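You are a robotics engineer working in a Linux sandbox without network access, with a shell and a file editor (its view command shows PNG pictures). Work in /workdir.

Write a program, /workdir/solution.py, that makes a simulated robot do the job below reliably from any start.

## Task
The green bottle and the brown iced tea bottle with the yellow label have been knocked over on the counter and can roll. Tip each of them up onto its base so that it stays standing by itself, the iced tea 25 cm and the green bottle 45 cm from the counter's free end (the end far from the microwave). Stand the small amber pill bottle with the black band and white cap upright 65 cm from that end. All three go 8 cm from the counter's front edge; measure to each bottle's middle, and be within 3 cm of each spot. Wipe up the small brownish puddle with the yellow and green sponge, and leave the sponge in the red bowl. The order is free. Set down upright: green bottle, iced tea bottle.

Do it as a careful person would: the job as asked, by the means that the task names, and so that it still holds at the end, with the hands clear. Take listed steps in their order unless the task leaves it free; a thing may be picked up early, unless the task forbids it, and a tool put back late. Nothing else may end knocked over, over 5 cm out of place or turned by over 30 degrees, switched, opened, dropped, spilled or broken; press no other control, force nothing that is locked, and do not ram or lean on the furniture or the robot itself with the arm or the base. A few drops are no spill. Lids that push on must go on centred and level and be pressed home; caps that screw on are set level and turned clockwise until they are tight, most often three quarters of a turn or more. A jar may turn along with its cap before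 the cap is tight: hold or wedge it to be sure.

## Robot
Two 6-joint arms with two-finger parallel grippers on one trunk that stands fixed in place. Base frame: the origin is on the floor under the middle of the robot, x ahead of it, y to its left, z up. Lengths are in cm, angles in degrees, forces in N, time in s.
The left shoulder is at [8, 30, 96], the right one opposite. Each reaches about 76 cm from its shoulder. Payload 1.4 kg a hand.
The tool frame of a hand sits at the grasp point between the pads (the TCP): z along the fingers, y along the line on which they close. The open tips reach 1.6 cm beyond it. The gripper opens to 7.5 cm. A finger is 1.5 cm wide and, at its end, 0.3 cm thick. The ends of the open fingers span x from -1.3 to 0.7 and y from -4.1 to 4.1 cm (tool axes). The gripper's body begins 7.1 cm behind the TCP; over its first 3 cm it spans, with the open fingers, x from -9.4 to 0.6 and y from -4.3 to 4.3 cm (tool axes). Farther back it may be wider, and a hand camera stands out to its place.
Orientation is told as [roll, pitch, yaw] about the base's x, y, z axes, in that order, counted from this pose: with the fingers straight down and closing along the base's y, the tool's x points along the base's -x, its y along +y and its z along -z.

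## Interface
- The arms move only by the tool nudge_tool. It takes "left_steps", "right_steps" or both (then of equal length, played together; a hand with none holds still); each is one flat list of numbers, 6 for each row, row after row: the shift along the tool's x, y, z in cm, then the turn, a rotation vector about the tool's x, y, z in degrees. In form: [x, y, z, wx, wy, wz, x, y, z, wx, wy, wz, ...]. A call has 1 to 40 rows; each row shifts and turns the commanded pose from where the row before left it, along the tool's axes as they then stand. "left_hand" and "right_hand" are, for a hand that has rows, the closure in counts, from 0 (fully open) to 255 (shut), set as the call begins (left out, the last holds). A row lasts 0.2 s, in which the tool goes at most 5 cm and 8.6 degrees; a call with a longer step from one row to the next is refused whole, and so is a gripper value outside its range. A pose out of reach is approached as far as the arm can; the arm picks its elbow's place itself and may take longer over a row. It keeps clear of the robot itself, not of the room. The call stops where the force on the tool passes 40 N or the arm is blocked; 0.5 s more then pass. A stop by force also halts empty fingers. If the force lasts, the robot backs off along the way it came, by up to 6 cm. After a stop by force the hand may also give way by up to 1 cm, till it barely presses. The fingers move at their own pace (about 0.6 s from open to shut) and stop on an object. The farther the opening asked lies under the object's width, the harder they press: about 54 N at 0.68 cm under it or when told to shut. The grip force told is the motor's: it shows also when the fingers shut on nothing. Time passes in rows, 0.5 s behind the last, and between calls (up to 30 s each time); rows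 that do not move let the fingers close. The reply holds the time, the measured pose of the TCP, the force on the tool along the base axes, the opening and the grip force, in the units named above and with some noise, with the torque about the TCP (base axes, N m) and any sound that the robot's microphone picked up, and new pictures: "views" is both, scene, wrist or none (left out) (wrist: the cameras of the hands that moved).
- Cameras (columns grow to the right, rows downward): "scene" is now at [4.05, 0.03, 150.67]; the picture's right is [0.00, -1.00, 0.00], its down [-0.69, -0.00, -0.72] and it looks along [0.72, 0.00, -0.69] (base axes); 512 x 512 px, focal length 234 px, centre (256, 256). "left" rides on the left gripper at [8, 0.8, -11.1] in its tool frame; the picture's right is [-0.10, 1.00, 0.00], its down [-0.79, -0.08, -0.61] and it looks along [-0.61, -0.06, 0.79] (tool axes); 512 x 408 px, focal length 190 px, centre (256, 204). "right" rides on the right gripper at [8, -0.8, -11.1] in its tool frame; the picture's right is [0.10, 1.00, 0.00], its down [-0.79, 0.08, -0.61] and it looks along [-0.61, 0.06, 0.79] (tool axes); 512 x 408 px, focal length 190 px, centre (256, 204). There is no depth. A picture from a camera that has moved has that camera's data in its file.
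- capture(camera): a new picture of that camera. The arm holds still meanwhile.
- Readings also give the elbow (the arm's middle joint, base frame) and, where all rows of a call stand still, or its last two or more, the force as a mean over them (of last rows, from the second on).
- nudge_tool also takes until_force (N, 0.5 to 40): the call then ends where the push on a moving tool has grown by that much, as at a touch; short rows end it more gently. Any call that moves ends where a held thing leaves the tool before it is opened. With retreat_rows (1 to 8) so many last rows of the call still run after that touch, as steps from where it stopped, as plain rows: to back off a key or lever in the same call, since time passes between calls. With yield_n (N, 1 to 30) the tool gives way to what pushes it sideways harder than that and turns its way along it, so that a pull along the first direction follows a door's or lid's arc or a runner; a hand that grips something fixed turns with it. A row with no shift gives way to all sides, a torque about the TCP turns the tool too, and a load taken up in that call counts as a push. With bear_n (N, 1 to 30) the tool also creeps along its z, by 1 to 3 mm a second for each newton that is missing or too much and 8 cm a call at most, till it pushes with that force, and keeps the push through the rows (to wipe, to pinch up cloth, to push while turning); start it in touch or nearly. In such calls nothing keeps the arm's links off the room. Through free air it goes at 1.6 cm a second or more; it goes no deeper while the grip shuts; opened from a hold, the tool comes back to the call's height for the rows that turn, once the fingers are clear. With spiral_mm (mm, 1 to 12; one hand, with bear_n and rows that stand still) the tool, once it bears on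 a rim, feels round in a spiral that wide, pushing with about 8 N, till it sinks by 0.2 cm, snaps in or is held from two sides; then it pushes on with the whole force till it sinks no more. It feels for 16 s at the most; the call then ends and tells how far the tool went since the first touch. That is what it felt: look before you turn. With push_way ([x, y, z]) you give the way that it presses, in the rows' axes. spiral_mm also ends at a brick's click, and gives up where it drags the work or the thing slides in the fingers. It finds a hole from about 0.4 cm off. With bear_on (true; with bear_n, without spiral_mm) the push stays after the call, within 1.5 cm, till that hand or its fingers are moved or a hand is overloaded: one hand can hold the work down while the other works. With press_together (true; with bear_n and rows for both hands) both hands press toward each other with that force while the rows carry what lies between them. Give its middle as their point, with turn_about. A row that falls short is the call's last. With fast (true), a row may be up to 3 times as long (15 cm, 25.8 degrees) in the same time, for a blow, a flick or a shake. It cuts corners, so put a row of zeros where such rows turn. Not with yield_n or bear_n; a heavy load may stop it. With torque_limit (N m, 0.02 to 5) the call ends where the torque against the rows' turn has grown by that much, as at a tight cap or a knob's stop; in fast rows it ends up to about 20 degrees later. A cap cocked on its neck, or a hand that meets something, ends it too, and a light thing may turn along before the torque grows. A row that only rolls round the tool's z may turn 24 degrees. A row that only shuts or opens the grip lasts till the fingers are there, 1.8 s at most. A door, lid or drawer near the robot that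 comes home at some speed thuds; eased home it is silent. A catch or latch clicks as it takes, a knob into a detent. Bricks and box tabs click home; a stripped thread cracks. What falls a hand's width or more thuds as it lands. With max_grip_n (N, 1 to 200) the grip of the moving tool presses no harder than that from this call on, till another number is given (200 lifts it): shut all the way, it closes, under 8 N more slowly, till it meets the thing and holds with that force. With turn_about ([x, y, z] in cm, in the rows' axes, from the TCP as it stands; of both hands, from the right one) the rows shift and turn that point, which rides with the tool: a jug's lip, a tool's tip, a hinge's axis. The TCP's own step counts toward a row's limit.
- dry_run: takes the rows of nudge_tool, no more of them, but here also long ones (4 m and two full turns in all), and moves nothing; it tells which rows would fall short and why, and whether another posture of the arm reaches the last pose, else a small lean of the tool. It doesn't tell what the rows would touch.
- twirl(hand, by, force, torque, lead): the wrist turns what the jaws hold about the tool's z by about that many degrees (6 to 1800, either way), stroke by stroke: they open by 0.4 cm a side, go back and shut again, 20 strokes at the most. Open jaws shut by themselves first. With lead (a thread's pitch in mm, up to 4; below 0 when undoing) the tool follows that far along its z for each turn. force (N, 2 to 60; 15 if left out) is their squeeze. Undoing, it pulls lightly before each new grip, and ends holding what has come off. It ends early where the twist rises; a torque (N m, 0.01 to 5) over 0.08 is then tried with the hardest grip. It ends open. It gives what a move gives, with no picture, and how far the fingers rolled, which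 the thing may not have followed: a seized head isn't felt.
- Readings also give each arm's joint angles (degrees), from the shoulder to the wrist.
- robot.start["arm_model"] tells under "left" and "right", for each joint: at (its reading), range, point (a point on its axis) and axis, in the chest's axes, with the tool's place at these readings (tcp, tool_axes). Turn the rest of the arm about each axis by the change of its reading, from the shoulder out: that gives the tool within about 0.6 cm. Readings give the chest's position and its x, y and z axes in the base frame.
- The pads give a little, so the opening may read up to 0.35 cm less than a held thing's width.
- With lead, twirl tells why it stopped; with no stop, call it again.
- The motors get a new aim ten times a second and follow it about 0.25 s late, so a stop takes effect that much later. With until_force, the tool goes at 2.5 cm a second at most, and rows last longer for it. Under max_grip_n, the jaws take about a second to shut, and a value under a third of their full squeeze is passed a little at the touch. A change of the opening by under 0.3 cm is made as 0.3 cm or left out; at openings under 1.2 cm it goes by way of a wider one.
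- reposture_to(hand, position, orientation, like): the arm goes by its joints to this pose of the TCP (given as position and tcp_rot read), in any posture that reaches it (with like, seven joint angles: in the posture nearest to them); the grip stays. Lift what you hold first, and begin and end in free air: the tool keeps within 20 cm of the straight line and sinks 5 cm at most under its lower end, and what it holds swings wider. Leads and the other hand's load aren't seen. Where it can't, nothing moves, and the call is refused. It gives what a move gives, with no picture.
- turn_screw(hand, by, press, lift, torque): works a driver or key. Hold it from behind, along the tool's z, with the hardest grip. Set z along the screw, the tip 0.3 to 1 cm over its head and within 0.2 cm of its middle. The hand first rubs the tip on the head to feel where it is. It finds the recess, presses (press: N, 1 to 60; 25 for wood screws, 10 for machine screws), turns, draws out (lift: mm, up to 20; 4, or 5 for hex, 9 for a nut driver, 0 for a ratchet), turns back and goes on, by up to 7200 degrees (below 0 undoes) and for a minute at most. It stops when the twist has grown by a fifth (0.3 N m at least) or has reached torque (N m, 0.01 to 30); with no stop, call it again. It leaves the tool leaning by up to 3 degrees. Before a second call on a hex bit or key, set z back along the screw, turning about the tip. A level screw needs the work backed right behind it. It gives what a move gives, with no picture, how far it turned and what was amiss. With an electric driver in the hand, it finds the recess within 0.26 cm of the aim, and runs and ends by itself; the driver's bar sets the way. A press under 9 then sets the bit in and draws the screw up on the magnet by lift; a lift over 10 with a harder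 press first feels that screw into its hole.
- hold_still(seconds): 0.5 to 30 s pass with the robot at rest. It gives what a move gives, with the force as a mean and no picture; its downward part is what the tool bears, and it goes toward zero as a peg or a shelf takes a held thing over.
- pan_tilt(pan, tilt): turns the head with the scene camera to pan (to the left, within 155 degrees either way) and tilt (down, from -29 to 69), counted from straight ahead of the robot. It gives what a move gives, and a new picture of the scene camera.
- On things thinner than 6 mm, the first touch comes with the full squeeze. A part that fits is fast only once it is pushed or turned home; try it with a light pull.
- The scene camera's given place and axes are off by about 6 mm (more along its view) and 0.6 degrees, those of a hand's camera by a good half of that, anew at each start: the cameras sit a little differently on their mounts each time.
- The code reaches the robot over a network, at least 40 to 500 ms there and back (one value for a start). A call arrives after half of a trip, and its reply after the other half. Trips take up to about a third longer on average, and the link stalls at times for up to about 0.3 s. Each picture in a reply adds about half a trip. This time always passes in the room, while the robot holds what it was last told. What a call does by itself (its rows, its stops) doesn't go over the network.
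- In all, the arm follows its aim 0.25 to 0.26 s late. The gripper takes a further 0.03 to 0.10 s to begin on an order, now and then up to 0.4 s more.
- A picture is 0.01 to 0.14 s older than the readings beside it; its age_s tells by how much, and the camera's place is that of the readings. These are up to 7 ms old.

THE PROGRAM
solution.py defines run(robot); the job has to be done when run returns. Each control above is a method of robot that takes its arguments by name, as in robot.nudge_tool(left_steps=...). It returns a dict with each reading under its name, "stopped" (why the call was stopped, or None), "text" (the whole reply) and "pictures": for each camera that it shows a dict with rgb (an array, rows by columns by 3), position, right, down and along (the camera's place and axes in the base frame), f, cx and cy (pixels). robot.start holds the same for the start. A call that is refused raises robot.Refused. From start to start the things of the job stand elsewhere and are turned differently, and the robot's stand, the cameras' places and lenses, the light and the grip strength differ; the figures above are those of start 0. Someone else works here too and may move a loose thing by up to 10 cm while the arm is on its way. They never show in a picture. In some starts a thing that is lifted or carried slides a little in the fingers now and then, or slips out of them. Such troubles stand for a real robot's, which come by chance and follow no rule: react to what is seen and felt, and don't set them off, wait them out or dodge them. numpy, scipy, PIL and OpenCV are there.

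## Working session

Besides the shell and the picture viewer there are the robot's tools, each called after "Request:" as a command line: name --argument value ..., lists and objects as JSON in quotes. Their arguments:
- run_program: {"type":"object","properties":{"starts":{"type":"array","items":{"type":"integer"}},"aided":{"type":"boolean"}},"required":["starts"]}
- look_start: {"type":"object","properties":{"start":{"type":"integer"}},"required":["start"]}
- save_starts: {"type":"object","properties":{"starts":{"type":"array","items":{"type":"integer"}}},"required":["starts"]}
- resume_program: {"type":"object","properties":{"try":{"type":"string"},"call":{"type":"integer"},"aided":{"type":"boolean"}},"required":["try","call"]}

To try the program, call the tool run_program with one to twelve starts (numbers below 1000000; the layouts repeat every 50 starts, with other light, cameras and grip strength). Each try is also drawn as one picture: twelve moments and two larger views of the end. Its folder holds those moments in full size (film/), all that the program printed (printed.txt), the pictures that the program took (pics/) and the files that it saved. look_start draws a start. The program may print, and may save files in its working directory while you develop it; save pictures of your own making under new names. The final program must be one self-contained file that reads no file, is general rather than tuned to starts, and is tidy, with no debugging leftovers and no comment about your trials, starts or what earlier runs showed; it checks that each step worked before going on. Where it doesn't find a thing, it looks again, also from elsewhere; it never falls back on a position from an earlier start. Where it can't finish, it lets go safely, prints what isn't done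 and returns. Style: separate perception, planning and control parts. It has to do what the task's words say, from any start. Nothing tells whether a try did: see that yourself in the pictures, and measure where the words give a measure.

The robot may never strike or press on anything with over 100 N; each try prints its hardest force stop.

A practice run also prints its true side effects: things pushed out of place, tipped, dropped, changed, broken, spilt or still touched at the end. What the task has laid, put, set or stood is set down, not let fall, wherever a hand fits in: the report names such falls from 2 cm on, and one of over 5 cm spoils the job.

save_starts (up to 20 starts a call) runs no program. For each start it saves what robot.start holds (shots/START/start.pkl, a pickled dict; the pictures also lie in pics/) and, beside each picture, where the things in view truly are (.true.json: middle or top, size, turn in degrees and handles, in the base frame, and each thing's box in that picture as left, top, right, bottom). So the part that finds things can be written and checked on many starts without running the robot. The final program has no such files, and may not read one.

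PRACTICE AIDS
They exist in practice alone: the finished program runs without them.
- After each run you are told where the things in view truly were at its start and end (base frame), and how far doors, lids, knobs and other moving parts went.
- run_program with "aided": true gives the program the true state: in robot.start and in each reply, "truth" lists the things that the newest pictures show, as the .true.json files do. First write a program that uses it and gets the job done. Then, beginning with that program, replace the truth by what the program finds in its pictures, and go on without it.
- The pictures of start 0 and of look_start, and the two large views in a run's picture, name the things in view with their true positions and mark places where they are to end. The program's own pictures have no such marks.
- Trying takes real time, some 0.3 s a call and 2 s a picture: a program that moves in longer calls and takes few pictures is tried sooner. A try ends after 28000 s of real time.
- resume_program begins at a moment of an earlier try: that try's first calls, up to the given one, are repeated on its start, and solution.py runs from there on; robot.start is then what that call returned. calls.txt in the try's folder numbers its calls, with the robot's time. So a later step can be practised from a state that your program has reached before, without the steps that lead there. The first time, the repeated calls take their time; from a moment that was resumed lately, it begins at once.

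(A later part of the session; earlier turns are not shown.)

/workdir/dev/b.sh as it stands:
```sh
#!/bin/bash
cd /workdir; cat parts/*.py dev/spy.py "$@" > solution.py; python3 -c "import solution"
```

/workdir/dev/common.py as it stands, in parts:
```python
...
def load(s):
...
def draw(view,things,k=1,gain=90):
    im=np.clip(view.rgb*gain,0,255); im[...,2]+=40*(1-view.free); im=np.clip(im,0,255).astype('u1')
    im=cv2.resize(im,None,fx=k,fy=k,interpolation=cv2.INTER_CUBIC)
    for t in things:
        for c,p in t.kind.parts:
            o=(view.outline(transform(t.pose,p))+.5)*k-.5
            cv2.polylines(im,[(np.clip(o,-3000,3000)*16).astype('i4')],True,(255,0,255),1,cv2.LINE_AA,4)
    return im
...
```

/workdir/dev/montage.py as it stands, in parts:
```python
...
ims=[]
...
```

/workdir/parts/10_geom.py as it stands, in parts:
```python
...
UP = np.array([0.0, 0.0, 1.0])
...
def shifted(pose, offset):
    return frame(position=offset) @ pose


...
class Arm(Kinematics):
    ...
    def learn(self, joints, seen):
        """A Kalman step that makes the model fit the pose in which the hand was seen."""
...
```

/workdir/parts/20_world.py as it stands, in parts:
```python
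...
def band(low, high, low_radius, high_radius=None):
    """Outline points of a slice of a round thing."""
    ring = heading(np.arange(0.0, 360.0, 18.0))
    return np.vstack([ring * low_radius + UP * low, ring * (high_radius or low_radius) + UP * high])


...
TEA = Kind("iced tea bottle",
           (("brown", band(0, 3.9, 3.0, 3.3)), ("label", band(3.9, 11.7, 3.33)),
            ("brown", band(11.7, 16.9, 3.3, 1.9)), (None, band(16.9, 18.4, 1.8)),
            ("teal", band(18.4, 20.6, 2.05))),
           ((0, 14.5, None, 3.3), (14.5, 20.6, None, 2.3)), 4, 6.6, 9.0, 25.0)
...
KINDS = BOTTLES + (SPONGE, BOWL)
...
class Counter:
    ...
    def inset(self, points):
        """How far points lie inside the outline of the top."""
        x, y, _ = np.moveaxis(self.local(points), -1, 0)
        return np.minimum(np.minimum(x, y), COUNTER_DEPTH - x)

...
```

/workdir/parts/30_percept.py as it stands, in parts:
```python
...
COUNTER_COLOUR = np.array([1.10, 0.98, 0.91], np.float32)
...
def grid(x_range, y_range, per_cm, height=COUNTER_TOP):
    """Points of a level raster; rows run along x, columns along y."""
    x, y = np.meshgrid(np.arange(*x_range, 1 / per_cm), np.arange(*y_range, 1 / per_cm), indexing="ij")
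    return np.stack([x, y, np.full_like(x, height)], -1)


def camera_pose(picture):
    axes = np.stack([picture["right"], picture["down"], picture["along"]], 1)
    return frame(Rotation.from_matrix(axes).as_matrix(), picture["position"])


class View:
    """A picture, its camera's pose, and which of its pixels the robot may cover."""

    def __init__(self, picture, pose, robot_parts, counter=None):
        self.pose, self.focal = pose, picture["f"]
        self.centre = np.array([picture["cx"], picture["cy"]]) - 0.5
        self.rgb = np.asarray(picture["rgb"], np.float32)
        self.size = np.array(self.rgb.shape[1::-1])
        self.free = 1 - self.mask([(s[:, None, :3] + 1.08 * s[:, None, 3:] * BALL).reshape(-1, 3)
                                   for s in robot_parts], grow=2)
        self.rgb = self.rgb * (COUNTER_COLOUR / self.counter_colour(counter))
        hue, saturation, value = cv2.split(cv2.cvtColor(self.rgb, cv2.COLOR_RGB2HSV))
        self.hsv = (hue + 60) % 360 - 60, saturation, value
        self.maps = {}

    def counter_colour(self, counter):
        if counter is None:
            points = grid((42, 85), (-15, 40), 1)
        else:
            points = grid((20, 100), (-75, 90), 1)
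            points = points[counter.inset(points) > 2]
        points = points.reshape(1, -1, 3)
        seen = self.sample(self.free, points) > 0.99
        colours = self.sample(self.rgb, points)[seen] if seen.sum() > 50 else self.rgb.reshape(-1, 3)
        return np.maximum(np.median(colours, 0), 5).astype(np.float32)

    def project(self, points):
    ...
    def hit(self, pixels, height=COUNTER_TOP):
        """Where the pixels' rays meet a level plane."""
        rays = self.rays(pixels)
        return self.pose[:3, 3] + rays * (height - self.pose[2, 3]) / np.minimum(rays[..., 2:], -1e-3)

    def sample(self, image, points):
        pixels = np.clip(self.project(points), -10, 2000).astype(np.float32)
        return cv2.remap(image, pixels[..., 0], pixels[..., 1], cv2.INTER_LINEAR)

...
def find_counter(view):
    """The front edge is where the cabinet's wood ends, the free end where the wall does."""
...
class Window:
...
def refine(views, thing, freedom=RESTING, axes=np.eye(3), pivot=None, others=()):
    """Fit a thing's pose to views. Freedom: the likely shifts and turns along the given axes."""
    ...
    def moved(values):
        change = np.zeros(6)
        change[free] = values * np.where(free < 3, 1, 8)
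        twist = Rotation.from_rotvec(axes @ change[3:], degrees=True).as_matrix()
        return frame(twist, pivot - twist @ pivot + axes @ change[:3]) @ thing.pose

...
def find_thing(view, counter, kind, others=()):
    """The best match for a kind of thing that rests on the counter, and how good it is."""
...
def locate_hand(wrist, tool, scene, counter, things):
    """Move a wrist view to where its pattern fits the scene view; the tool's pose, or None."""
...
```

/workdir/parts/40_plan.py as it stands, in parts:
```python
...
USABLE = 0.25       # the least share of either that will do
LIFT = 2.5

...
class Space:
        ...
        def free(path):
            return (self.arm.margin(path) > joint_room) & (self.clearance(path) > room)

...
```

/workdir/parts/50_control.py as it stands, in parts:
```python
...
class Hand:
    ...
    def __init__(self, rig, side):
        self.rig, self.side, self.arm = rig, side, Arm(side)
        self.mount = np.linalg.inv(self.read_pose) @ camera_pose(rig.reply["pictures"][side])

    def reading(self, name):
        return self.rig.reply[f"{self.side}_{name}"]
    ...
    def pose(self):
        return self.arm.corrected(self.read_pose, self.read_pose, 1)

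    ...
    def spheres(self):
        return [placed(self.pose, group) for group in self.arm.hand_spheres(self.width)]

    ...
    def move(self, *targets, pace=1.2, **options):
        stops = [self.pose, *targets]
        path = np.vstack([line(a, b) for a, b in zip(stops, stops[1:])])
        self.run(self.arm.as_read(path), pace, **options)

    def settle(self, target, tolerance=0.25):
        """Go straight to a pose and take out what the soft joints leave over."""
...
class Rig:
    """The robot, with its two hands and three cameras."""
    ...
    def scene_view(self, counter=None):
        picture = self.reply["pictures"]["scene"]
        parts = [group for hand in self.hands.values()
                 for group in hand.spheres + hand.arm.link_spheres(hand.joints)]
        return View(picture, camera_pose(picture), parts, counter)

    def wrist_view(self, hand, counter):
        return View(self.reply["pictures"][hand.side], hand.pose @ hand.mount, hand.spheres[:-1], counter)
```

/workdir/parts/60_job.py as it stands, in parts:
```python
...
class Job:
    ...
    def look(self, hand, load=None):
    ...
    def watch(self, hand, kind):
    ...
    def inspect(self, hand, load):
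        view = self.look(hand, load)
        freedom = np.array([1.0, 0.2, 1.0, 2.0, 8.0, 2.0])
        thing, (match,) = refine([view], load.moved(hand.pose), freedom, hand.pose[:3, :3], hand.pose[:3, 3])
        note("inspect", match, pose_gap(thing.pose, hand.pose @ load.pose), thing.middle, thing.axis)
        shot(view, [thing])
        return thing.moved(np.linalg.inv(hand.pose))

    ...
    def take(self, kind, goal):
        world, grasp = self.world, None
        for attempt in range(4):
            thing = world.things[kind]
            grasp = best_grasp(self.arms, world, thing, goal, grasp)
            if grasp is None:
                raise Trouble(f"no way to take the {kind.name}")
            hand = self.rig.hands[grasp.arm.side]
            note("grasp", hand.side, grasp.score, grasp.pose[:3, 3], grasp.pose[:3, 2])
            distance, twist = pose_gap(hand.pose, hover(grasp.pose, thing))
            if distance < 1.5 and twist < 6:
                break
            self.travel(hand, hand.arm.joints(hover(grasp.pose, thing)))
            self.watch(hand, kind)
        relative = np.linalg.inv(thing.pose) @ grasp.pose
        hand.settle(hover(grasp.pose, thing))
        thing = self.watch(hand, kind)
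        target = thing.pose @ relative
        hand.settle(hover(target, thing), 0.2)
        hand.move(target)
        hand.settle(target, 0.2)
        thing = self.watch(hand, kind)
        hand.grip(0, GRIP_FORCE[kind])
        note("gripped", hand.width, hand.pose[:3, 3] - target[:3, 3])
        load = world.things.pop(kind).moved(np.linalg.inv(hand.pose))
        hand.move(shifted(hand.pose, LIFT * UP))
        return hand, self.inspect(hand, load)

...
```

```bash
cd /workdir; wc -l parts/*.py; cat dev/montage.py; cat > dev/mont.py <<'E'
import sys,cv2,numpy as np
out,cols,k=sys.argv[1],int(sys.argv[2]),float(sys.argv[3]); ims=[]
for f in sys.argv[4:]:
    im=cv2.imread(f); im=cv2.resize(im,None,fx=k,fy=k,interpolation=cv2.INTER_AREA if k<1 else cv2.INTER_CUBIC)
    cv2.putText(im,'/'.join(f.split('/')[-2:]),(4,14),0,.45,(0,255,255),1); ims.append(im)
h,w=max(i.shape[0] for i in ims),max(i.shape[1] for i in ims)
M=np.zeros((h*((len(ims)+cols-1)//cols),w*cols,3),'u1')
for n,i in enumerate(ims): M[n//cols*h:n//cols*h+i.shape[0],n%cols*w:n%cols*w+i.shape[1]]=i
cv2.imwrite(out,M)
E
python3 dev/mont.py view/m.png 3 1 runs/007_start8/fit_0{10,14,17,21,27,34,36,42,45}*; cut -c1-260 runs/007_start8/calls_full.txt
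```

```text
   12 parts/00_head.py
  220 parts/10_geom.py
  166 parts/20_world.py
  389 parts/30_percept.py
  249 parts/40_plan.py
  126 parts/50_control.py
  143 parts/60_job.py
 1305 total
import pickle,sys,cv2,numpy as np
ss=[int(a) for a in sys.argv[2:]]
ims=[]
for s in ss:
    d=pickle.load(open(f'shots/{s}/start.pkl','rb'))
    im=d['pictures']['scene']['rgb'][150:400].copy()
    im=cv2.resize(im,None,fx=1.9,fy=1.9,interpolation=cv2.INTER_CUBIC)
    cv2.putText(im,str(s),(5,25),0,1,(255,0,0),2)
    ims.append(im)
rows=[np.hstack(ims[i:i+2]) for i in range(0,len(ims),2)]
cv2.imwrite(sys.argv[1],np.vstack(rows)[...,::-1])
[1] nudge_tool {'left_steps': 20} t=4.6 p=[11.16, 58.63, 119.31] F=[1.9, -0.7, -4.2] w=7.49 g=0.0 stop=None | ''
[2] nudge_tool {'right_steps': 19} t=9.0 p=[10.94, -58.65, 119.6] F=[0.8, 0.3, -0.8] w=7.49 g=0.1 stop=None | ''
[3] pan_tilt {'pan': 0.0, 'tilt': 45.0} t=10.2 p=[10.95, -58.64, 119.6] F=[0.1, -0.9, 1.8] w=7.49 g=0.1 stop=None | ''
[4] nudge_tool {'left_steps': 37} t=20.9 p=[48.29, 2.45, 102.7] F=[-3.3, 3.8, -2.2] w=7.49 g=0.1 stop=None | ''
[5] nudge_tool {'left_steps': 1, 'views': 'both'} t=21.7 p=[48.29, 2.45, 102.7] F=[-2.1, 3.0, -0.9] w=7.49 g=0.1 stop=None | ''
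[6] nudge_tool {'left_steps': 1} t=23.4 p=[49.55, 2.09, 101.74] F=[1.3, -0.9, 1.3] w=7.49 g=0.0 stop=None | ''
[7] nudge_tool {'left_steps': 1, 'views': 'both'} t=24.3 p=[49.57, 2.12, 101.72] F=[-3.6, 3.0, -1.0] w=7.49 g=0.0 stop=None | ''
[8] nudge_tool {'left_steps': 1} t=25.9 p=[49.81, 2.4, 101.74] F=[-5.9, 3.0, -3.5] w=7.49 g=0.0 stop=None | ''
[9] nudge_tool {'left_steps': 1} t=26.8 p=[50.0, 2.45, 102.11] F=[0.2, -1.7, 0.2] w=7.49 g=0.1 stop=None | ''
[10] nudge_tool {'left_steps': 1, 'views': 'both'} t=27.6 p=[50.01, 2.46, 102.1] F=[-2.0, -0.1, -1.6] w=7.49 g=0.1 stop=None | ''
[11] nudge_tool {'left_steps': 9} t=30.8 p=[51.62, 2.55, 95.0] F=[0.9, -1.3, 1.4] w=7.49 g=0.0 stop=None | ''
[12] nudge_tool {'left_steps': 1} t=31.7 p=[51.61, 2.5, 94.84] F=[-4.6, 2.7, 0.2] w=7.49 g=0.0 stop=None | ''
[13] nudge_tool {'left_steps': 1} t=32.5 p=[51.5, 2.55, 94.62] F=[-0.2, -0.4, 0.7] w=7.49 g=0.0 stop=None | ''
[14] nudge_tool {'left_steps': 1, 'views': 'both'} t=33.3 p=[51.49, 2.56, 94.61] F=[-0.4, -0.4, 0.6] w=7.49 g=0.0 stop=None | ''
[15] nudge_tool {'left_steps': 5, 'max_grip_n': 40, 'left_hand': 255} t=36.4 p=[51.49, 2.47, 94.6] F=[-4.5, 4.6, -0.3] w=5.28 g=41.4 stop=None | ''
[16] nudge_tool {'left_steps': 5} t=38.0 p=[50.84, 2.94, 95.58] F=[-7.4, 5.4, -5.6] w=5.28 g=41.2 stop=None | ''
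[17] nudge_tool {'left_steps': 1, 'views': 'both'} t=38.8 p=[50.84, 2.93, 95.57] F=[-4.6, 4.8, -4.1] w=5.28 g=40.6 stop=None | ''
[18] nudge_tool {'left_steps': 34} t=47.0 p=[36.49, 2.17, 99.76] F=[4.8, -0.7, -1.3] w=5.28 g=41.0 stop=None | ''
[19] nudge_tool {'left_steps': 1, 'views': 'both'} t=47.8 p=[36.49, 2.17, 99.75] F=[5.5, -0.7, -1.8] w=5.28 g=40.8 stop=None | ''
[20] nudge_tool {'left_steps': 4} t=49.8 p=[36.86, 1.93, 101.01] F=[-1.7, -0.4, -3.8] w=5.28 g=41.3 stop=None | ''
[21] nudge_tool {'left_steps': 1, 'views': 'both'} t=50.6 p=[36.86, 1.93, 101.01] F=[-2.2, -0.8, -4.8] w=5.28 g=41.2 stop=None | ''
[22] nudge_tool {'left_steps': 1} t=52.1 p=[37.19, 1.69, 101.49] F=[-4.6, 1.0, -4.1] w=5.28 g=40.7 stop=None | ''
[23] nudge_tool {'left_steps': 4} t=53.5 p=[37.45, 1.52, 100.54] F=[2.5, 1.5, -0.1] w=5.28 g=41.0 stop=None | ''
[24] nudge_tool {'left_steps': 1} t=54.3 p=[37.23, 1.61, 99.67] F=[0.2, -0.7, -0.4] w=5.28 g=40.5 stop=None | ''
[25] nudge_tool {'left_steps': 6, 'bear_n': 4, 'push_way': [-0.7675836437483446, -0.0033273947990531097, 0.6409401518814887]} t=56.1 p=[37.22, 1.44, 98.72] F=[-2.2, 1.1, 0.2] w=5.28 g=40.7 stop=None | ''
[26] nudge_tool {'left_steps': 6, 'bear_n': 4, 'push_way': [-0.7762183114828196, 0.0067490133704208545, 0.6304280956122488]} t=57.9 p=[37.25, 1.4, 98.71] F=[0.3, 1.0, 3.1] w=5.28 g=41.3 stop=None | ''
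[27] nudge_tool {'left_steps': 1, 'views': 'both'} t=58.7 p=[37.25, 1.4, 98.71] F=[0.8, -0.5, 2.5] w=5.28 g=40.8 stop=None | ''
[28] nudge_tool {'left_steps': 5, 'max_grip_n': 200, 'left_hand': 0} t=61.0 p=[37.31, 1.32, 98.55] F=[0.2, 0.3, 1.7] w=7.49 g=0.0 stop=None | ''
[29] nudge_tool {'left_steps': 10} t=63.6 p=[38.28, 7.19, 104.12] F=[-1.5, -1.4, -1.4] w=7.49 g=0.1 stop=None | ''
[30] nudge_tool {'left_steps': 31} t=70.5 p=[11.08, 59.05, 119.01] F=[1.0, -0.3, -2.1] w=7.49 g=0.2 stop=None | ''
[31] nudge_tool {'left_steps': 5, 'max_grip_n': 200, 'left_hand': 0} t=72.1 p=[11.07, 59.05, 119.01] F=[1.3, 0.2, 0.4] w=7.49 g=0.1 stop=None | ''
[32] pan_tilt {'pan': 0.0, 'tilt': 45.0} t=73.2 p=[10.9, -58.63, 119.68] F=[1.1, -0.1, 0.5] w=7.49 g=0.0 stop=None | ''
[33] nudge_tool {'right_steps': 27} t=81.9 p=[38.43, -16.9, 103.24] F=[-3.3, -2.8, -1.9] w=7.49 g=0.1 stop=None | ''
[34] nudge_tool {'right_steps': 1, 'views': 'both'} t=82.7 p=[38.43, -16.9, 103.24] F=[-1.0, -1.8, -1.1] w=7.49 g=0.1 stop=None | ''
[35] nudge_tool {'right_steps': 4} t=84.9 p=[39.37, -17.25, 102.9] F=[-3.1, 0.0, -2.4] w=7.49 g=0.0 stop=None | ''
[36] nudge_tool {'right_steps': 1, 'views': 'both'} t=85.7 p=[39.38, -17.25, 102.9] F=[-3.2, -1.8, -2.3] w=7.49 g=0.0 stop=None | ''
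[37] nudge_tool {'right_steps': 1} t=87.3 p=[39.57, -17.47, 102.84] F=[-2.7, -0.6, -1.9] w=7.49 g=0.1 stop=None | ''
[38] nudge_tool {'right_steps': 9} t=89.7 p=[41.14, -17.11, 95.41] F=[1.0, 1.5, 1.9] w=7.49 g=0.0 stop=None | ''
[39] nudge_tool {'right_steps': 1} t=90.5 p=[40.78, -17.27, 94.74] F=[3.6, 3.5, 1.6] w=7.49 g=0.2 stop=None | ''
[40] nudge_tool {'right_steps': 1} t=91.3 p=[40.77, -17.4, 94.71] F=[1.8, 1.9, 0.1] w=7.49 g=0.1 stop=None | ''
[41] nudge_tool {'right_steps': 1} t=92.1 p=[40.69, -17.34, 94.91] F=[4.2, 1.4, 0.3] w=7.49 g=0.1 stop=None | ''
[42] nudge_tool {'right_steps': 1, 'views': 'both'} t=92.9 p=[40.7, -17.35, 94.9] F=[2.6, 1.4, -0.2] w=7.49 g=0.1 stop=None | ''
[43] nudge_tool {'right_steps': 5, 'max_grip_n': 45, 'right_hand': 255} t=95.3 p=[40.69, -17.29, 94.9] F=[1.9, 0.1, -0.4] w=6.33 g=46.4 stop=None | ''
[44] nudge_tool {'right_steps': 5} t=96.9 p=[39.63, -17.73, 96.25] F=[-6.4, -1.5, -8.3] w=6.33 g=46.6 stop=None | ''
[45] nudge_tool {'right_steps': 1, 'views': 'both'} t=97.7 p=[39.64, -17.74, 96.26] F=[-3.6, -2.2, -6.6] w=6.33 g=46.0 stop=None | ''
```

View /workdir/view/m.png

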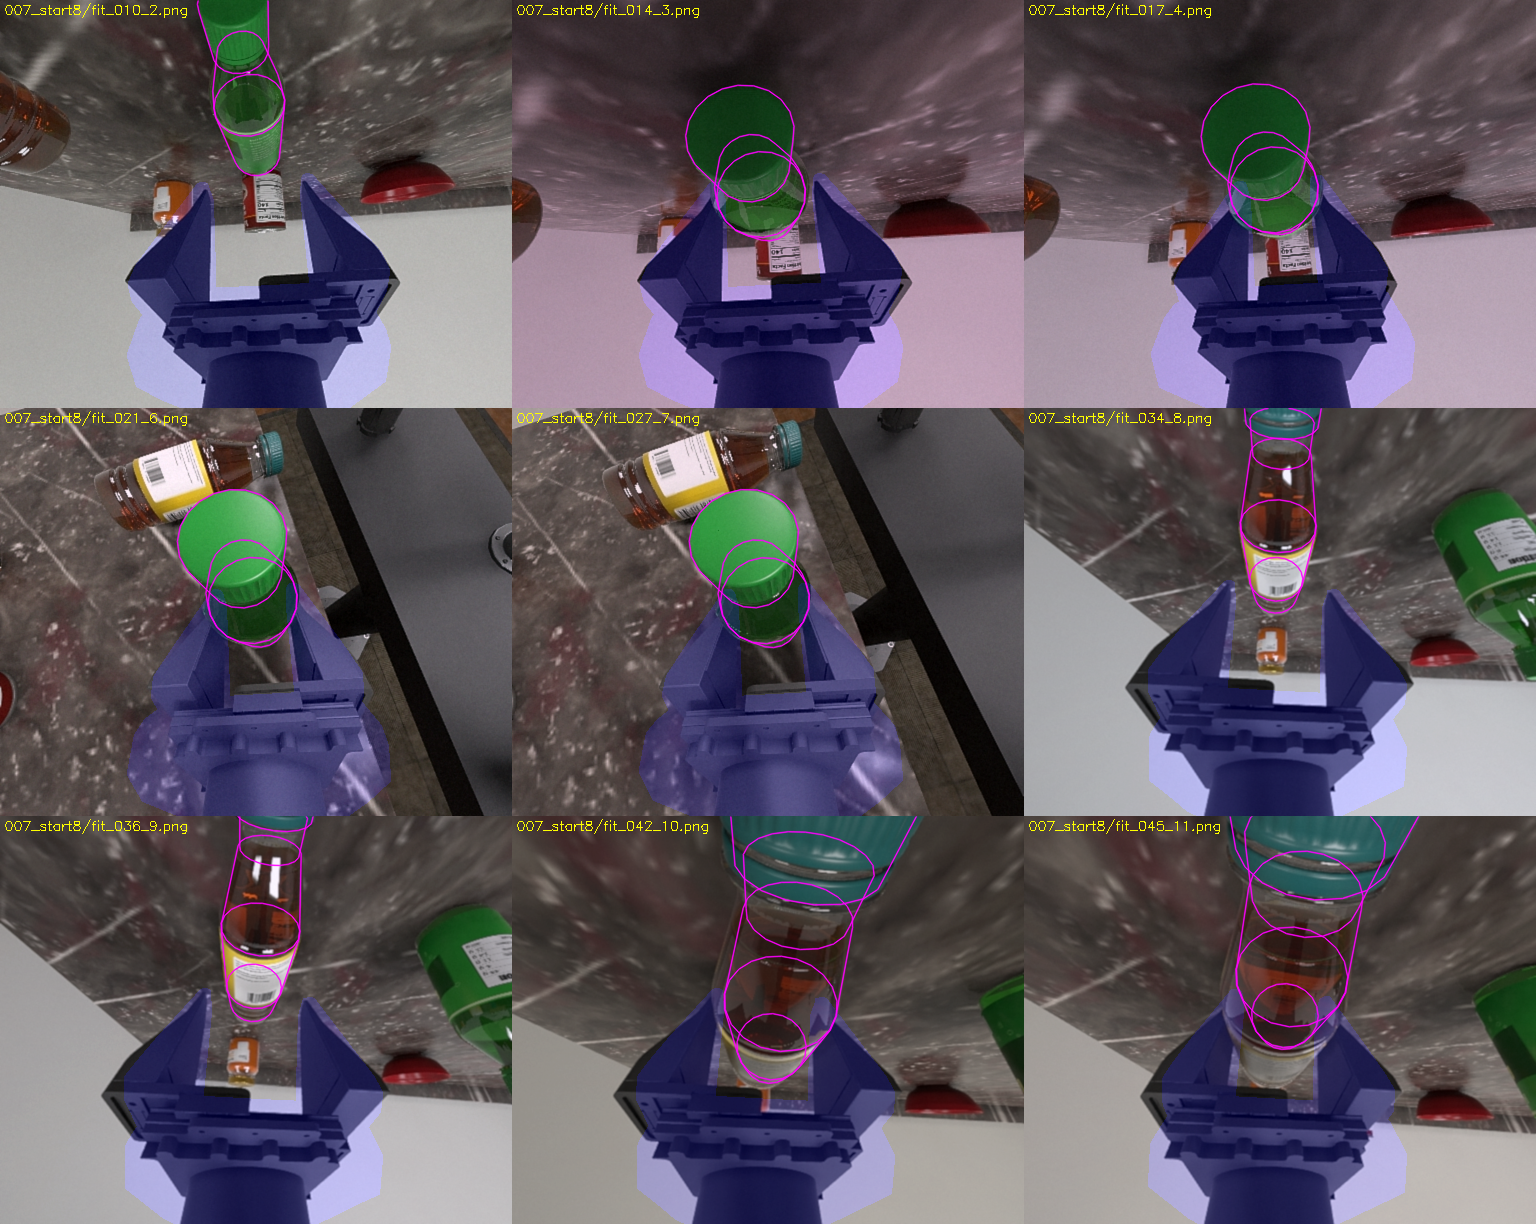

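```bash
cd /workdir; cat > dev/rep.py <<'E'
from common import *
def note(*a): print(*a)
def shot(*a): pass
class Fake:
    def __init__(s,start): s.start=start
def open_run(name):
    start,LOG=pickle.load(open(f'/workdir/runs/{name}/log.pkl','rb'))
    return Rig(Fake(start)),[None]+[r for _,_,r in LOG],[None]+[k for _,k,_ in LOG]
def truth(r):
    t=r.get('truth') or []
    if isinstance(t,dict): t=t['things']
    return {x['name']:x for x in t}
E
cat > /tmp/a.py <<'E'
import sys; sys.path.insert(0,'/workdir/dev')
from rep import *
rig,R,K=open_run('007_start8')
print(R[21].keys()); print(R[21]['text']); print(truth(R[21])['iced tea bottle'],truth(R[21])['lid'])
rig.reply=R[3]; c=find_counter(rig.scene_view()); sv=rig.scene_view(c)
F=[find_thing(sv,c,k)[0] for k in KINDS]
h=rig.hands['left']
for n in (19,21):
    rig.reply=R[n]; v=rig.wrist_view(h,c); t=locate_hand(v,h.pose,sv,c,F); h.arm.learn(h.joints,t)
t,m=refine([v,sv],F[1],np.array([2,2,.5,0,0,10.])); print(m,t.middle,F[1].middle)
a=draw(v,[t],4)[:700,300:1300]; b=draw(v,[],4)[:700,300:1300]
cv2.imwrite('view/m.png',np.vstack([a,b])[...,::-1])
E
python3 /tmp/a.py
```

```text
dict_keys(['stopped', 'text', 'time', 'left_position', 'left_tcp_rot', 'left_wrist_force', 'left_mean force', 'left_moment', 'left_grip_width', 'left_grip_force', 'left_joint angles', 'left_elbow', 'right_position', 'right_tcp_rot', 'right_wrist_force', 'right_mean force', 'right_moment', 'right_grip_width', 'right_grip_force', 'right_joint angles', 'right_elbow', "left joints allow a turn about the tool's z of", 'chest position', 'chest axes', 'head pan, tilt', 'truth', 'pictures'])
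time: 50.6
left_position: [36.86, 1.93, 101.01]
left_tcp_rot: [3.6, 50.2, 80.8]
left_wrist_force: [-2.2, -0.8, -4.8]
left_mean force: [-0.85, 0.09, -3.81]
left_moment: [0.01, -0.01, -0.02]
left_grip_width: 5.28
left_grip_force: 41.2
left_joint angles: [20.5, 19.9, 0.0, 95.8, 56.3, 40.2, 103.4]
left_elbow: [16.28, 26.09, 120.8]
right_position: [10.9, -58.63, 119.65]
right_tcp_rot: [-0.5, -59.3, -79.7]
right_wrist_force: [0.2, -0.6, 0.4]
right_mean force: [0.83, -0.35, 0.34]
right_moment: [0.06, 0.03, -0.03]
right_grip_width: 7.49
right_grip_force: 0.0
right_joint angles: [-80.3, -24.8, 0.0, 90.0, 55.6, 89.9, -0.3]
right_elbow: [4.5, -21.1, 120.01]
left joints allow a turn about the tool's z of: [230.0, -10.0]
chest position: [-0.0, 0.01, 95.98]
chest axes: [[1.0, 0.0, 0.0], [0.0, 1.0, 0.0], [0.0, 0.0, 1.0]]
head pan, tilt: [0.1, 44.9]
{'name': 'iced tea bottle', 'centre': [39.2, -17.1, 95.8], 'size': [6.6, 6.6, 20.3], 'yaw': -87.0, 'tilt': 90, 'foot_top_z': [91.7, 99.9]} {'name': 'lid', 'centre': [72.0, -16.0, 102.4], 'size': [6.1, 6.1, 1.4], 'yaw': 0.0, 'tilt': 0, 'foot_top_z': [101.7, 103.1]}
[np.float64(0.643653561671575), np.float64(0.6301433742046356)] [ 37.86 -17.06  95.44] [ 37.81 -16.7   95.8 ]
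```

View /workdir/view/m.png

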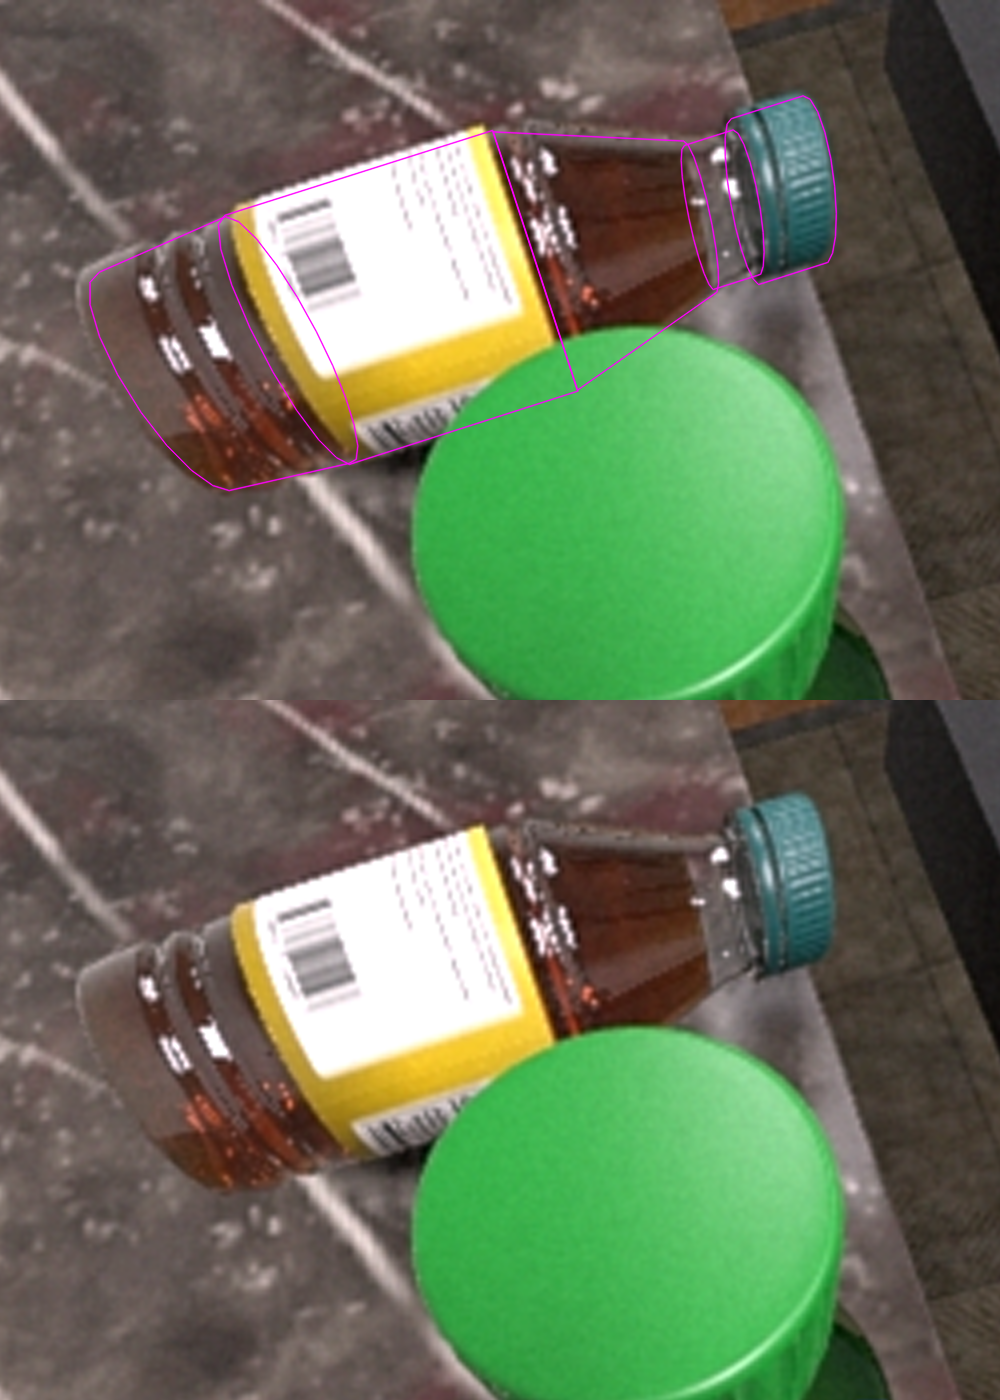

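```bash
cd /workdir; python3 dev/mont.py view/m.png 4 0.75 runs/007_start8/pics/0{05,10,14,21,34,36,42,45}_{left,right}.png 2>/dev/null || (ls runs/007_start8/pics | grep png | tr '\n' ' '); cat > /tmp/a.py <<'E'
import sys; sys.path.insert(0,'/workdir/dev')
from rep import *
rig,R,K=open_run('007_start8')
for n,r in enumerate(R):
    if r and r['pictures']:
        print(n,[(c,np.median(p['rgb'][-25:,:40].reshape(-1,3),0),np.median(p['rgb'][330:400,230:290].reshape(-1,3),0)) for c,p in r['pictures'].items()])
E
python3 /tmp/a.py
```

```text
000_left.png 000_right.png 000_scene.png 004_scene.png 007_left.png 007_scene.png 009_left.png 009_scene.png 012_left.png 012_scene.png 016_left.png 016_scene.png 019_left.png 019_scene.png 022_left.png 022_scene.png 024_left.png 024_scene.png 031_left.png 031_scene.png 037_scene.png 040_right.png 040_scene.png 042_right.png 042_scene.png 049_right.png 049_scene.png 052_right.png 052_scene.png 3 [('scene', array([55., 56., 56.]), array([66., 60., 56.]))]
5 [('scene', array([75., 77., 79.]), array([57., 52., 48.])), ('left', array([209., 214., 204.]), array([26., 26., 24.]))]
7 [('scene', array([75., 77., 79.]), array([57., 52., 48.])), ('left', array([181., 186., 178.]), array([20., 20., 19.]))]
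10 [('scene', array([75., 77., 79.]), array([57. , 53. , 48.5])), ('left', array([176., 181., 173.]), array([20., 19., 18.]))]
14 [('scene', array([75., 77., 79.]), array([56., 51., 47.])), ('left', array([175., 180., 172.]), array([19., 19., 17.]))]
17 [('scene', array([75., 77., 79.]), array([56., 51., 47.])), ('left', array([173., 177., 169.]), array([20., 20., 18.]))]
19 [('scene', array([74., 76., 78.]), array([50., 49., 41.])), ('left', array([86., 80., 75.]), array([65., 67., 66.]))]
21 [('scene', array([74., 76., 78.]), array([52., 51., 42.])), ('left', array([75., 70., 64.]), array([57., 59., 58.]))]
27 [('scene', array([74., 76., 78.]), array([51., 50., 41.])), ('left', array([77. , 73. , 67.5]), array([63., 65., 64.]))]
32 [('scene', array([52., 53., 53.]), array([56., 58., 45.]))]
34 [('scene', array([52., 53., 52.]), array([56., 57., 45.])), ('right', array([178., 181., 176.]), array([29., 29., 28.]))]
36 [('scene', array([52., 53., 52.]), array([56. , 58. , 45.5])), ('right', array([158., 161., 156.]), array([25., 25., 24.]))]
42 [('scene', array([53., 54., 53.]), array([56., 57., 45.])), ('right', array([174., 178., 172.]), array([28., 29., 28.]))]
45 [('scene', array([53., 54., 53.]), array([56., 57., 45.])), ('right', array([169., 172., 167.]), array([29., 30., 29.]))]
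```

```bash
cd /workdir; python3 - <<'E'
def sub(f,*pairs):
    s=open(f).read()
    for a,b in zip(pairs[::2],pairs[1::2]):
        assert a in s,(f,a)
        s=s.replace(a,b)
    open(f,'w').write(s)
open('dev/sub.py','w').write('''def sub(f,*pairs):
    f='/workdir/parts/'+f; s=open(f).read()
    for a,b in zip(pairs[::2],pairs[1::2]):
        assert a in s,(f,a)
        s=s.replace(a,b)
    open(f,'w').write(s)
def cut(f,a,b,new):
    f='/workdir/parts/'+f; s=open(f).read(); i=s.index(a); j=s.index(b,i) if b else len(s)
    open(f,'w').write(s[:i]+new+s[j:])
''')
sub('parts/20_world.py','''(("brown", band(0, 3.9, 3.0, 3.3)), ("label", band(3.9, 11.7, 3.33)),
            ("brown", band(11.7, 16.9, 3.3, 1.9)), (None, band(16.9, 18.4, 1.8)),
            ("teal", band(18.4, 20.6, 2.05))),''','''((None, band(0, 4.0, 3.2, 3.3)), ("label", band(4.0, 11.55, 3.33)),
            (None, band(11.55, 16.9, 3.3, 1.9)), (None, band(16.9, 18.45, 1.8)),
            ("teal", band(18.45, 20.5, 2.05))),''')
sub('parts/30_percept.py','robot_parts, counter=None):','robot_parts, counter=None, grey=None):',
'''        self.rgb = self.rgb * (COUNTER_COLOUR / self.counter_colour(counter))
''','''        self.grey = self.counter_colour(counter) if grey is None else grey
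        self.rgb = self.rgb * (COUNTER_COLOUR / self.grey)
''','''        if counter is None:
            points = grid((42, 85), (-15, 40), 1)
        else:
            points = grid((20, 100), (-75, 90), 1)
            points = points[counter.inset(points) > 2]
        points = points.reshape(1, -1, 3)
        seen = self.sample(self.free, points) > 0.99
        colours = self.sample(self.rgb, points)[seen] if seen.sum() > 50 else self.rgb.reshape(-1, 3)
        return np.maximum(np.median(colours, 0), 5).astype(np.float32)
''','''        """The colour in which this camera shows the grey marble."""
        points = self.hit(np.mgrid[:self.size[0]:4, :self.size[1]:4].T)
        inside = (counter.inset(points) > 2 if counter else
                  np.all(np.abs(points[..., :2] - [63, 12]) < [22, 28], -1))
        colours = self.rgb[::4, ::4]
        marble = inside & (self.free[::4, ::4] > 0) & (colours.min(2) > 0.6 * colours.max(2))
        colours = colours[marble] if marble.sum() > 50 else colours.reshape(-1, 3)
        return np.maximum(np.median(colours, 0), 5).astype(np.float32)
''')
sub('parts/50_control.py','''        return View(picture, camera_pose(picture), parts, counter)
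''','''        return View(picture, camera_pose(picture), parts, counter)
''','''        return View(self.reply["pictures"][hand.side], hand.pose @ hand.mount, hand.spheres[:-1], counter)
''','''        view = View(self.reply["pictures"][hand.side], hand.pose @ hand.mount, hand.spheres[:-1],
                    counter, hand.grey)
        hand.grey = view.grey
        return view
''','''["pictures"][side])
''','''["pictures"][side])
        self.grey = None
''')
sub('parts/40_plan.py','LIFT = 2.5','LIFT = 3.0')
sub('parts/60_job.py','''        thing, (match,) = refine([view], load.moved(hand.pose), freedom, hand.pose[:3, :3], hand.pose[:3, 3])
''','''        scene = self.rig.scene_view(self.world.counter)
        thing, match = refine([view, scene], load.moved(hand.pose), freedom, hand.pose[:3, :3], hand.pose[:3, 3])
        shot(scene, [thing])
''','note("inspect", match,','note("inspect", np.array(match),','''        hand.move(shifted(hand.pose, LIFT * UP))
''','''        hand.settle(shifted(hand.pose, LIFT * UP), 0.7)
''','''        hand.settle(target, 0.2)
        thing = self.watch(hand, kind)
''','''        hand.settle(target, 0.2)
        shot(self.look(hand), [thing])
''')
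E
dev/b.sh
```

```text
(no output)
```

Request:
run_program --starts '[8]' --aided true

```text
start 8: the program ran to its end; ended at 253 s after 109 calls; force stops 0; side effects: sponge is still touched; picture: runs/008_start8/film.png
truly, at the start (base frame, cm): pill bottle middle [52.5, 30.0, 98.6], turned 0.0 degrees; counter top top [63.5, 22.0, 92.5], turned 0.0 degrees; green bottle middle [49.7, 1.6, 95.2], turned -88.0 degrees; iced tea bottle middle [39.2, -17.1, 95.8], turned -87.0 degrees; sponge middle [33.4, 46.1, 94.1]; red bowl middle [72.1, 28.3, 95.5], turned 51.0 degrees; pill bottle cap middle [52.5, 30.0, 104.4], turned 0.0 degrees; lid middle [29.5, -17.6, 95.8], turned -87.0 degrees; green bottle cap middle [42.6, 1.6, 95.2], turned -88.0 degrees; second counter drawer middle [50.3, 48.0, 77.3], slid to 0.0 (shut 0.0, open 40.0)
truly, at the end (base frame, cm): pill bottle middle [36.9, 21.2, 98.6], turned -9.0 degrees; counter top top [63.5, 22.0, 92.5], turned 0.0 degrees; green bottle middle [36.8, 0.8, 99.9], turned 73.0 degrees; iced tea bottle middle [36.6, -19.7, 102.6], turned -131.0 degrees; sponge middle [49.3, 47.8, 94.7]; red bowl middle [72.1, 28.3, 95.5], turned 51.0 degrees; second counter drawer middle [50.3, 48.0, 77.3], slid to 0.0 (shut 0.0, open 40.0); pill bottle cap middle [36.9, 21.2, 104.4], turned -9.0 degrees
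truly, parts that move: second counter drawer slides from 0 (shut) to 400 (open) mm: 0 at the start, 0 to 0 on the way, 0 at the end; top counter drawer slides from 0 (shut) to 400 (open) mm: 0 at the start, 0 to 0 on the way, 0 at the end; middle counter drawer slides from 0 (shut) to 400 (open) mm: 0 at the start, 0 to 0 on the way, 0 at the end
 0.47 [ 37.19  22.22 100.9 ] [ 0.67  0.44 -0.59]
[74] look left [ 30.3  -5.3 105.2  52.6 135.7  48.9] [0.44 0.63]
[74] inspect [0.56 0.04] [0.1 1.2] [ 36.32  21.   102.01] [-0.02 -0.    1.  ]
[74] release 0.37 [ 37.38  22.28 100.81] [ 0.66  0.44 -0.6 ]
[79] down [0.07 0.12 0.94] 5.11
[80] look left [ 29.1  -6.4 111.7  46.3 135.   47.9] [0.16 0.23]
[80] inspect [0.64 0.19] [0.11 1.21] [36.31 21.49 99.61] [-0.    0.02  1.  ]
[85] survey red bowl 0.84 [43.15 71.88  2.95] [0. 0. 1.]
[85] survey sponge 0.88 [ 5.12 90.06  1.55] [0. 0. 1.]
[85] survey iced tea bottle 0.83 [ 8.37 24.14 10.3 ] [0. 0. 1.]
[85] survey pill bottle 0.80 [ 8.65 64.93  6.2 ] [0. 0. 1.]
[85] survey green bottle 0.87 [ 8.28 44.61  7.65] [0. 0. 1.]
[85] counter [ 27.29 -43.38  92.5 ] puddle 57.33
[85] grasp left 2.07 [33.61 46.6  94.7 ] [ 0.57  0.31 -0.77]
[87] look left [-34.7 -14.  112.4  44.2  86.8  -6.5] [2.59 1.38]
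[87] watch sponge 0.94 [-0.61 -0.21  0.42] 0.00
[87] grasp left 2.32 [33.   46.39 95.12] [ 0.57  0.31 -0.77]
[89] look left [-29.9 -16.6 115.6  44.1  88.2  -2.6] [0.04 0.38]
[89] watch sponge 0.94 [-0.08 -0.04  0.07] 0.00
[89] grasp left 2.32 [32.93 46.34 95.19] [ 0.57  0.31 -0.77]
[91] look left [-29.7 -17.5 115.7  44.4  88.4  -2.2] [0.02 0.12]
[91] watch sponge 0.94 [ 0.   -0.01  0.04] 0.00
[94] look left [-29.4 -12.3 128.7  26.9  89.   -1.5] None
[95] gripped 3.95 [ 0.17  0.14 -0.09]
[98] look left [-29.4 -13.3 122.5  33.4  88.9  -1.5] [0.19 0.18]
[98] inspect [0.76 0.78] [1.19 4.46] [33.51 46.63 96.42] [0.06 0.05 1.  ]
[98] wipe 1.10 [[46.67 42.35 95.69]
 [58.68 42.35 95.69]
 [59.02 44.11 95.69]
 [46.67 44.11 95.69]
 [46.67 45.86 95.69]
 [59.02 45.86 95.69]
 [59.02 47.61 95.69]
 [46.69 47.61 95.69]]
[100] look left [-18.9   5.8 104.6  29.2  76.6 -15.2] [0.84 0.21]
[100] inspect [0.74 0.74] [0.12 1.67] [46.16 41.88 97.55] [-0.02  0.    1.  ]
[105] down [ 0.73  0.11 -1.03] 3.67
[106] wiped [ 2.89  0.73 -0.58] 3.67
Traceback (most recent call last):
  File "solution.py", line 1343, in run
    _run(_Spy(robot))
    ~~~~^^^^^^^^^^^^^
  File "solution.py", line 1311, in run
    Job(robot).run()
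    ~~~~~~~~~~~~~~^^
  File "solution.py", line 1305, in run
    load = self.wipe(hand, load)
  File "solution.py", line 1293, in wipe
    hand.settle(shifted(hand.pose, LIFT * UP), 0.7)
    ~~~~~~~~~~~^^^^^^^^^^^^^^^^^^^^^^^^^^^^^^^^^^^^
  File "solution.py", line 1109, in settle
    raise Trouble(f"the {self.side} hand did not arrive")
<run_path>.Trouble: the left hand did not arrive
```

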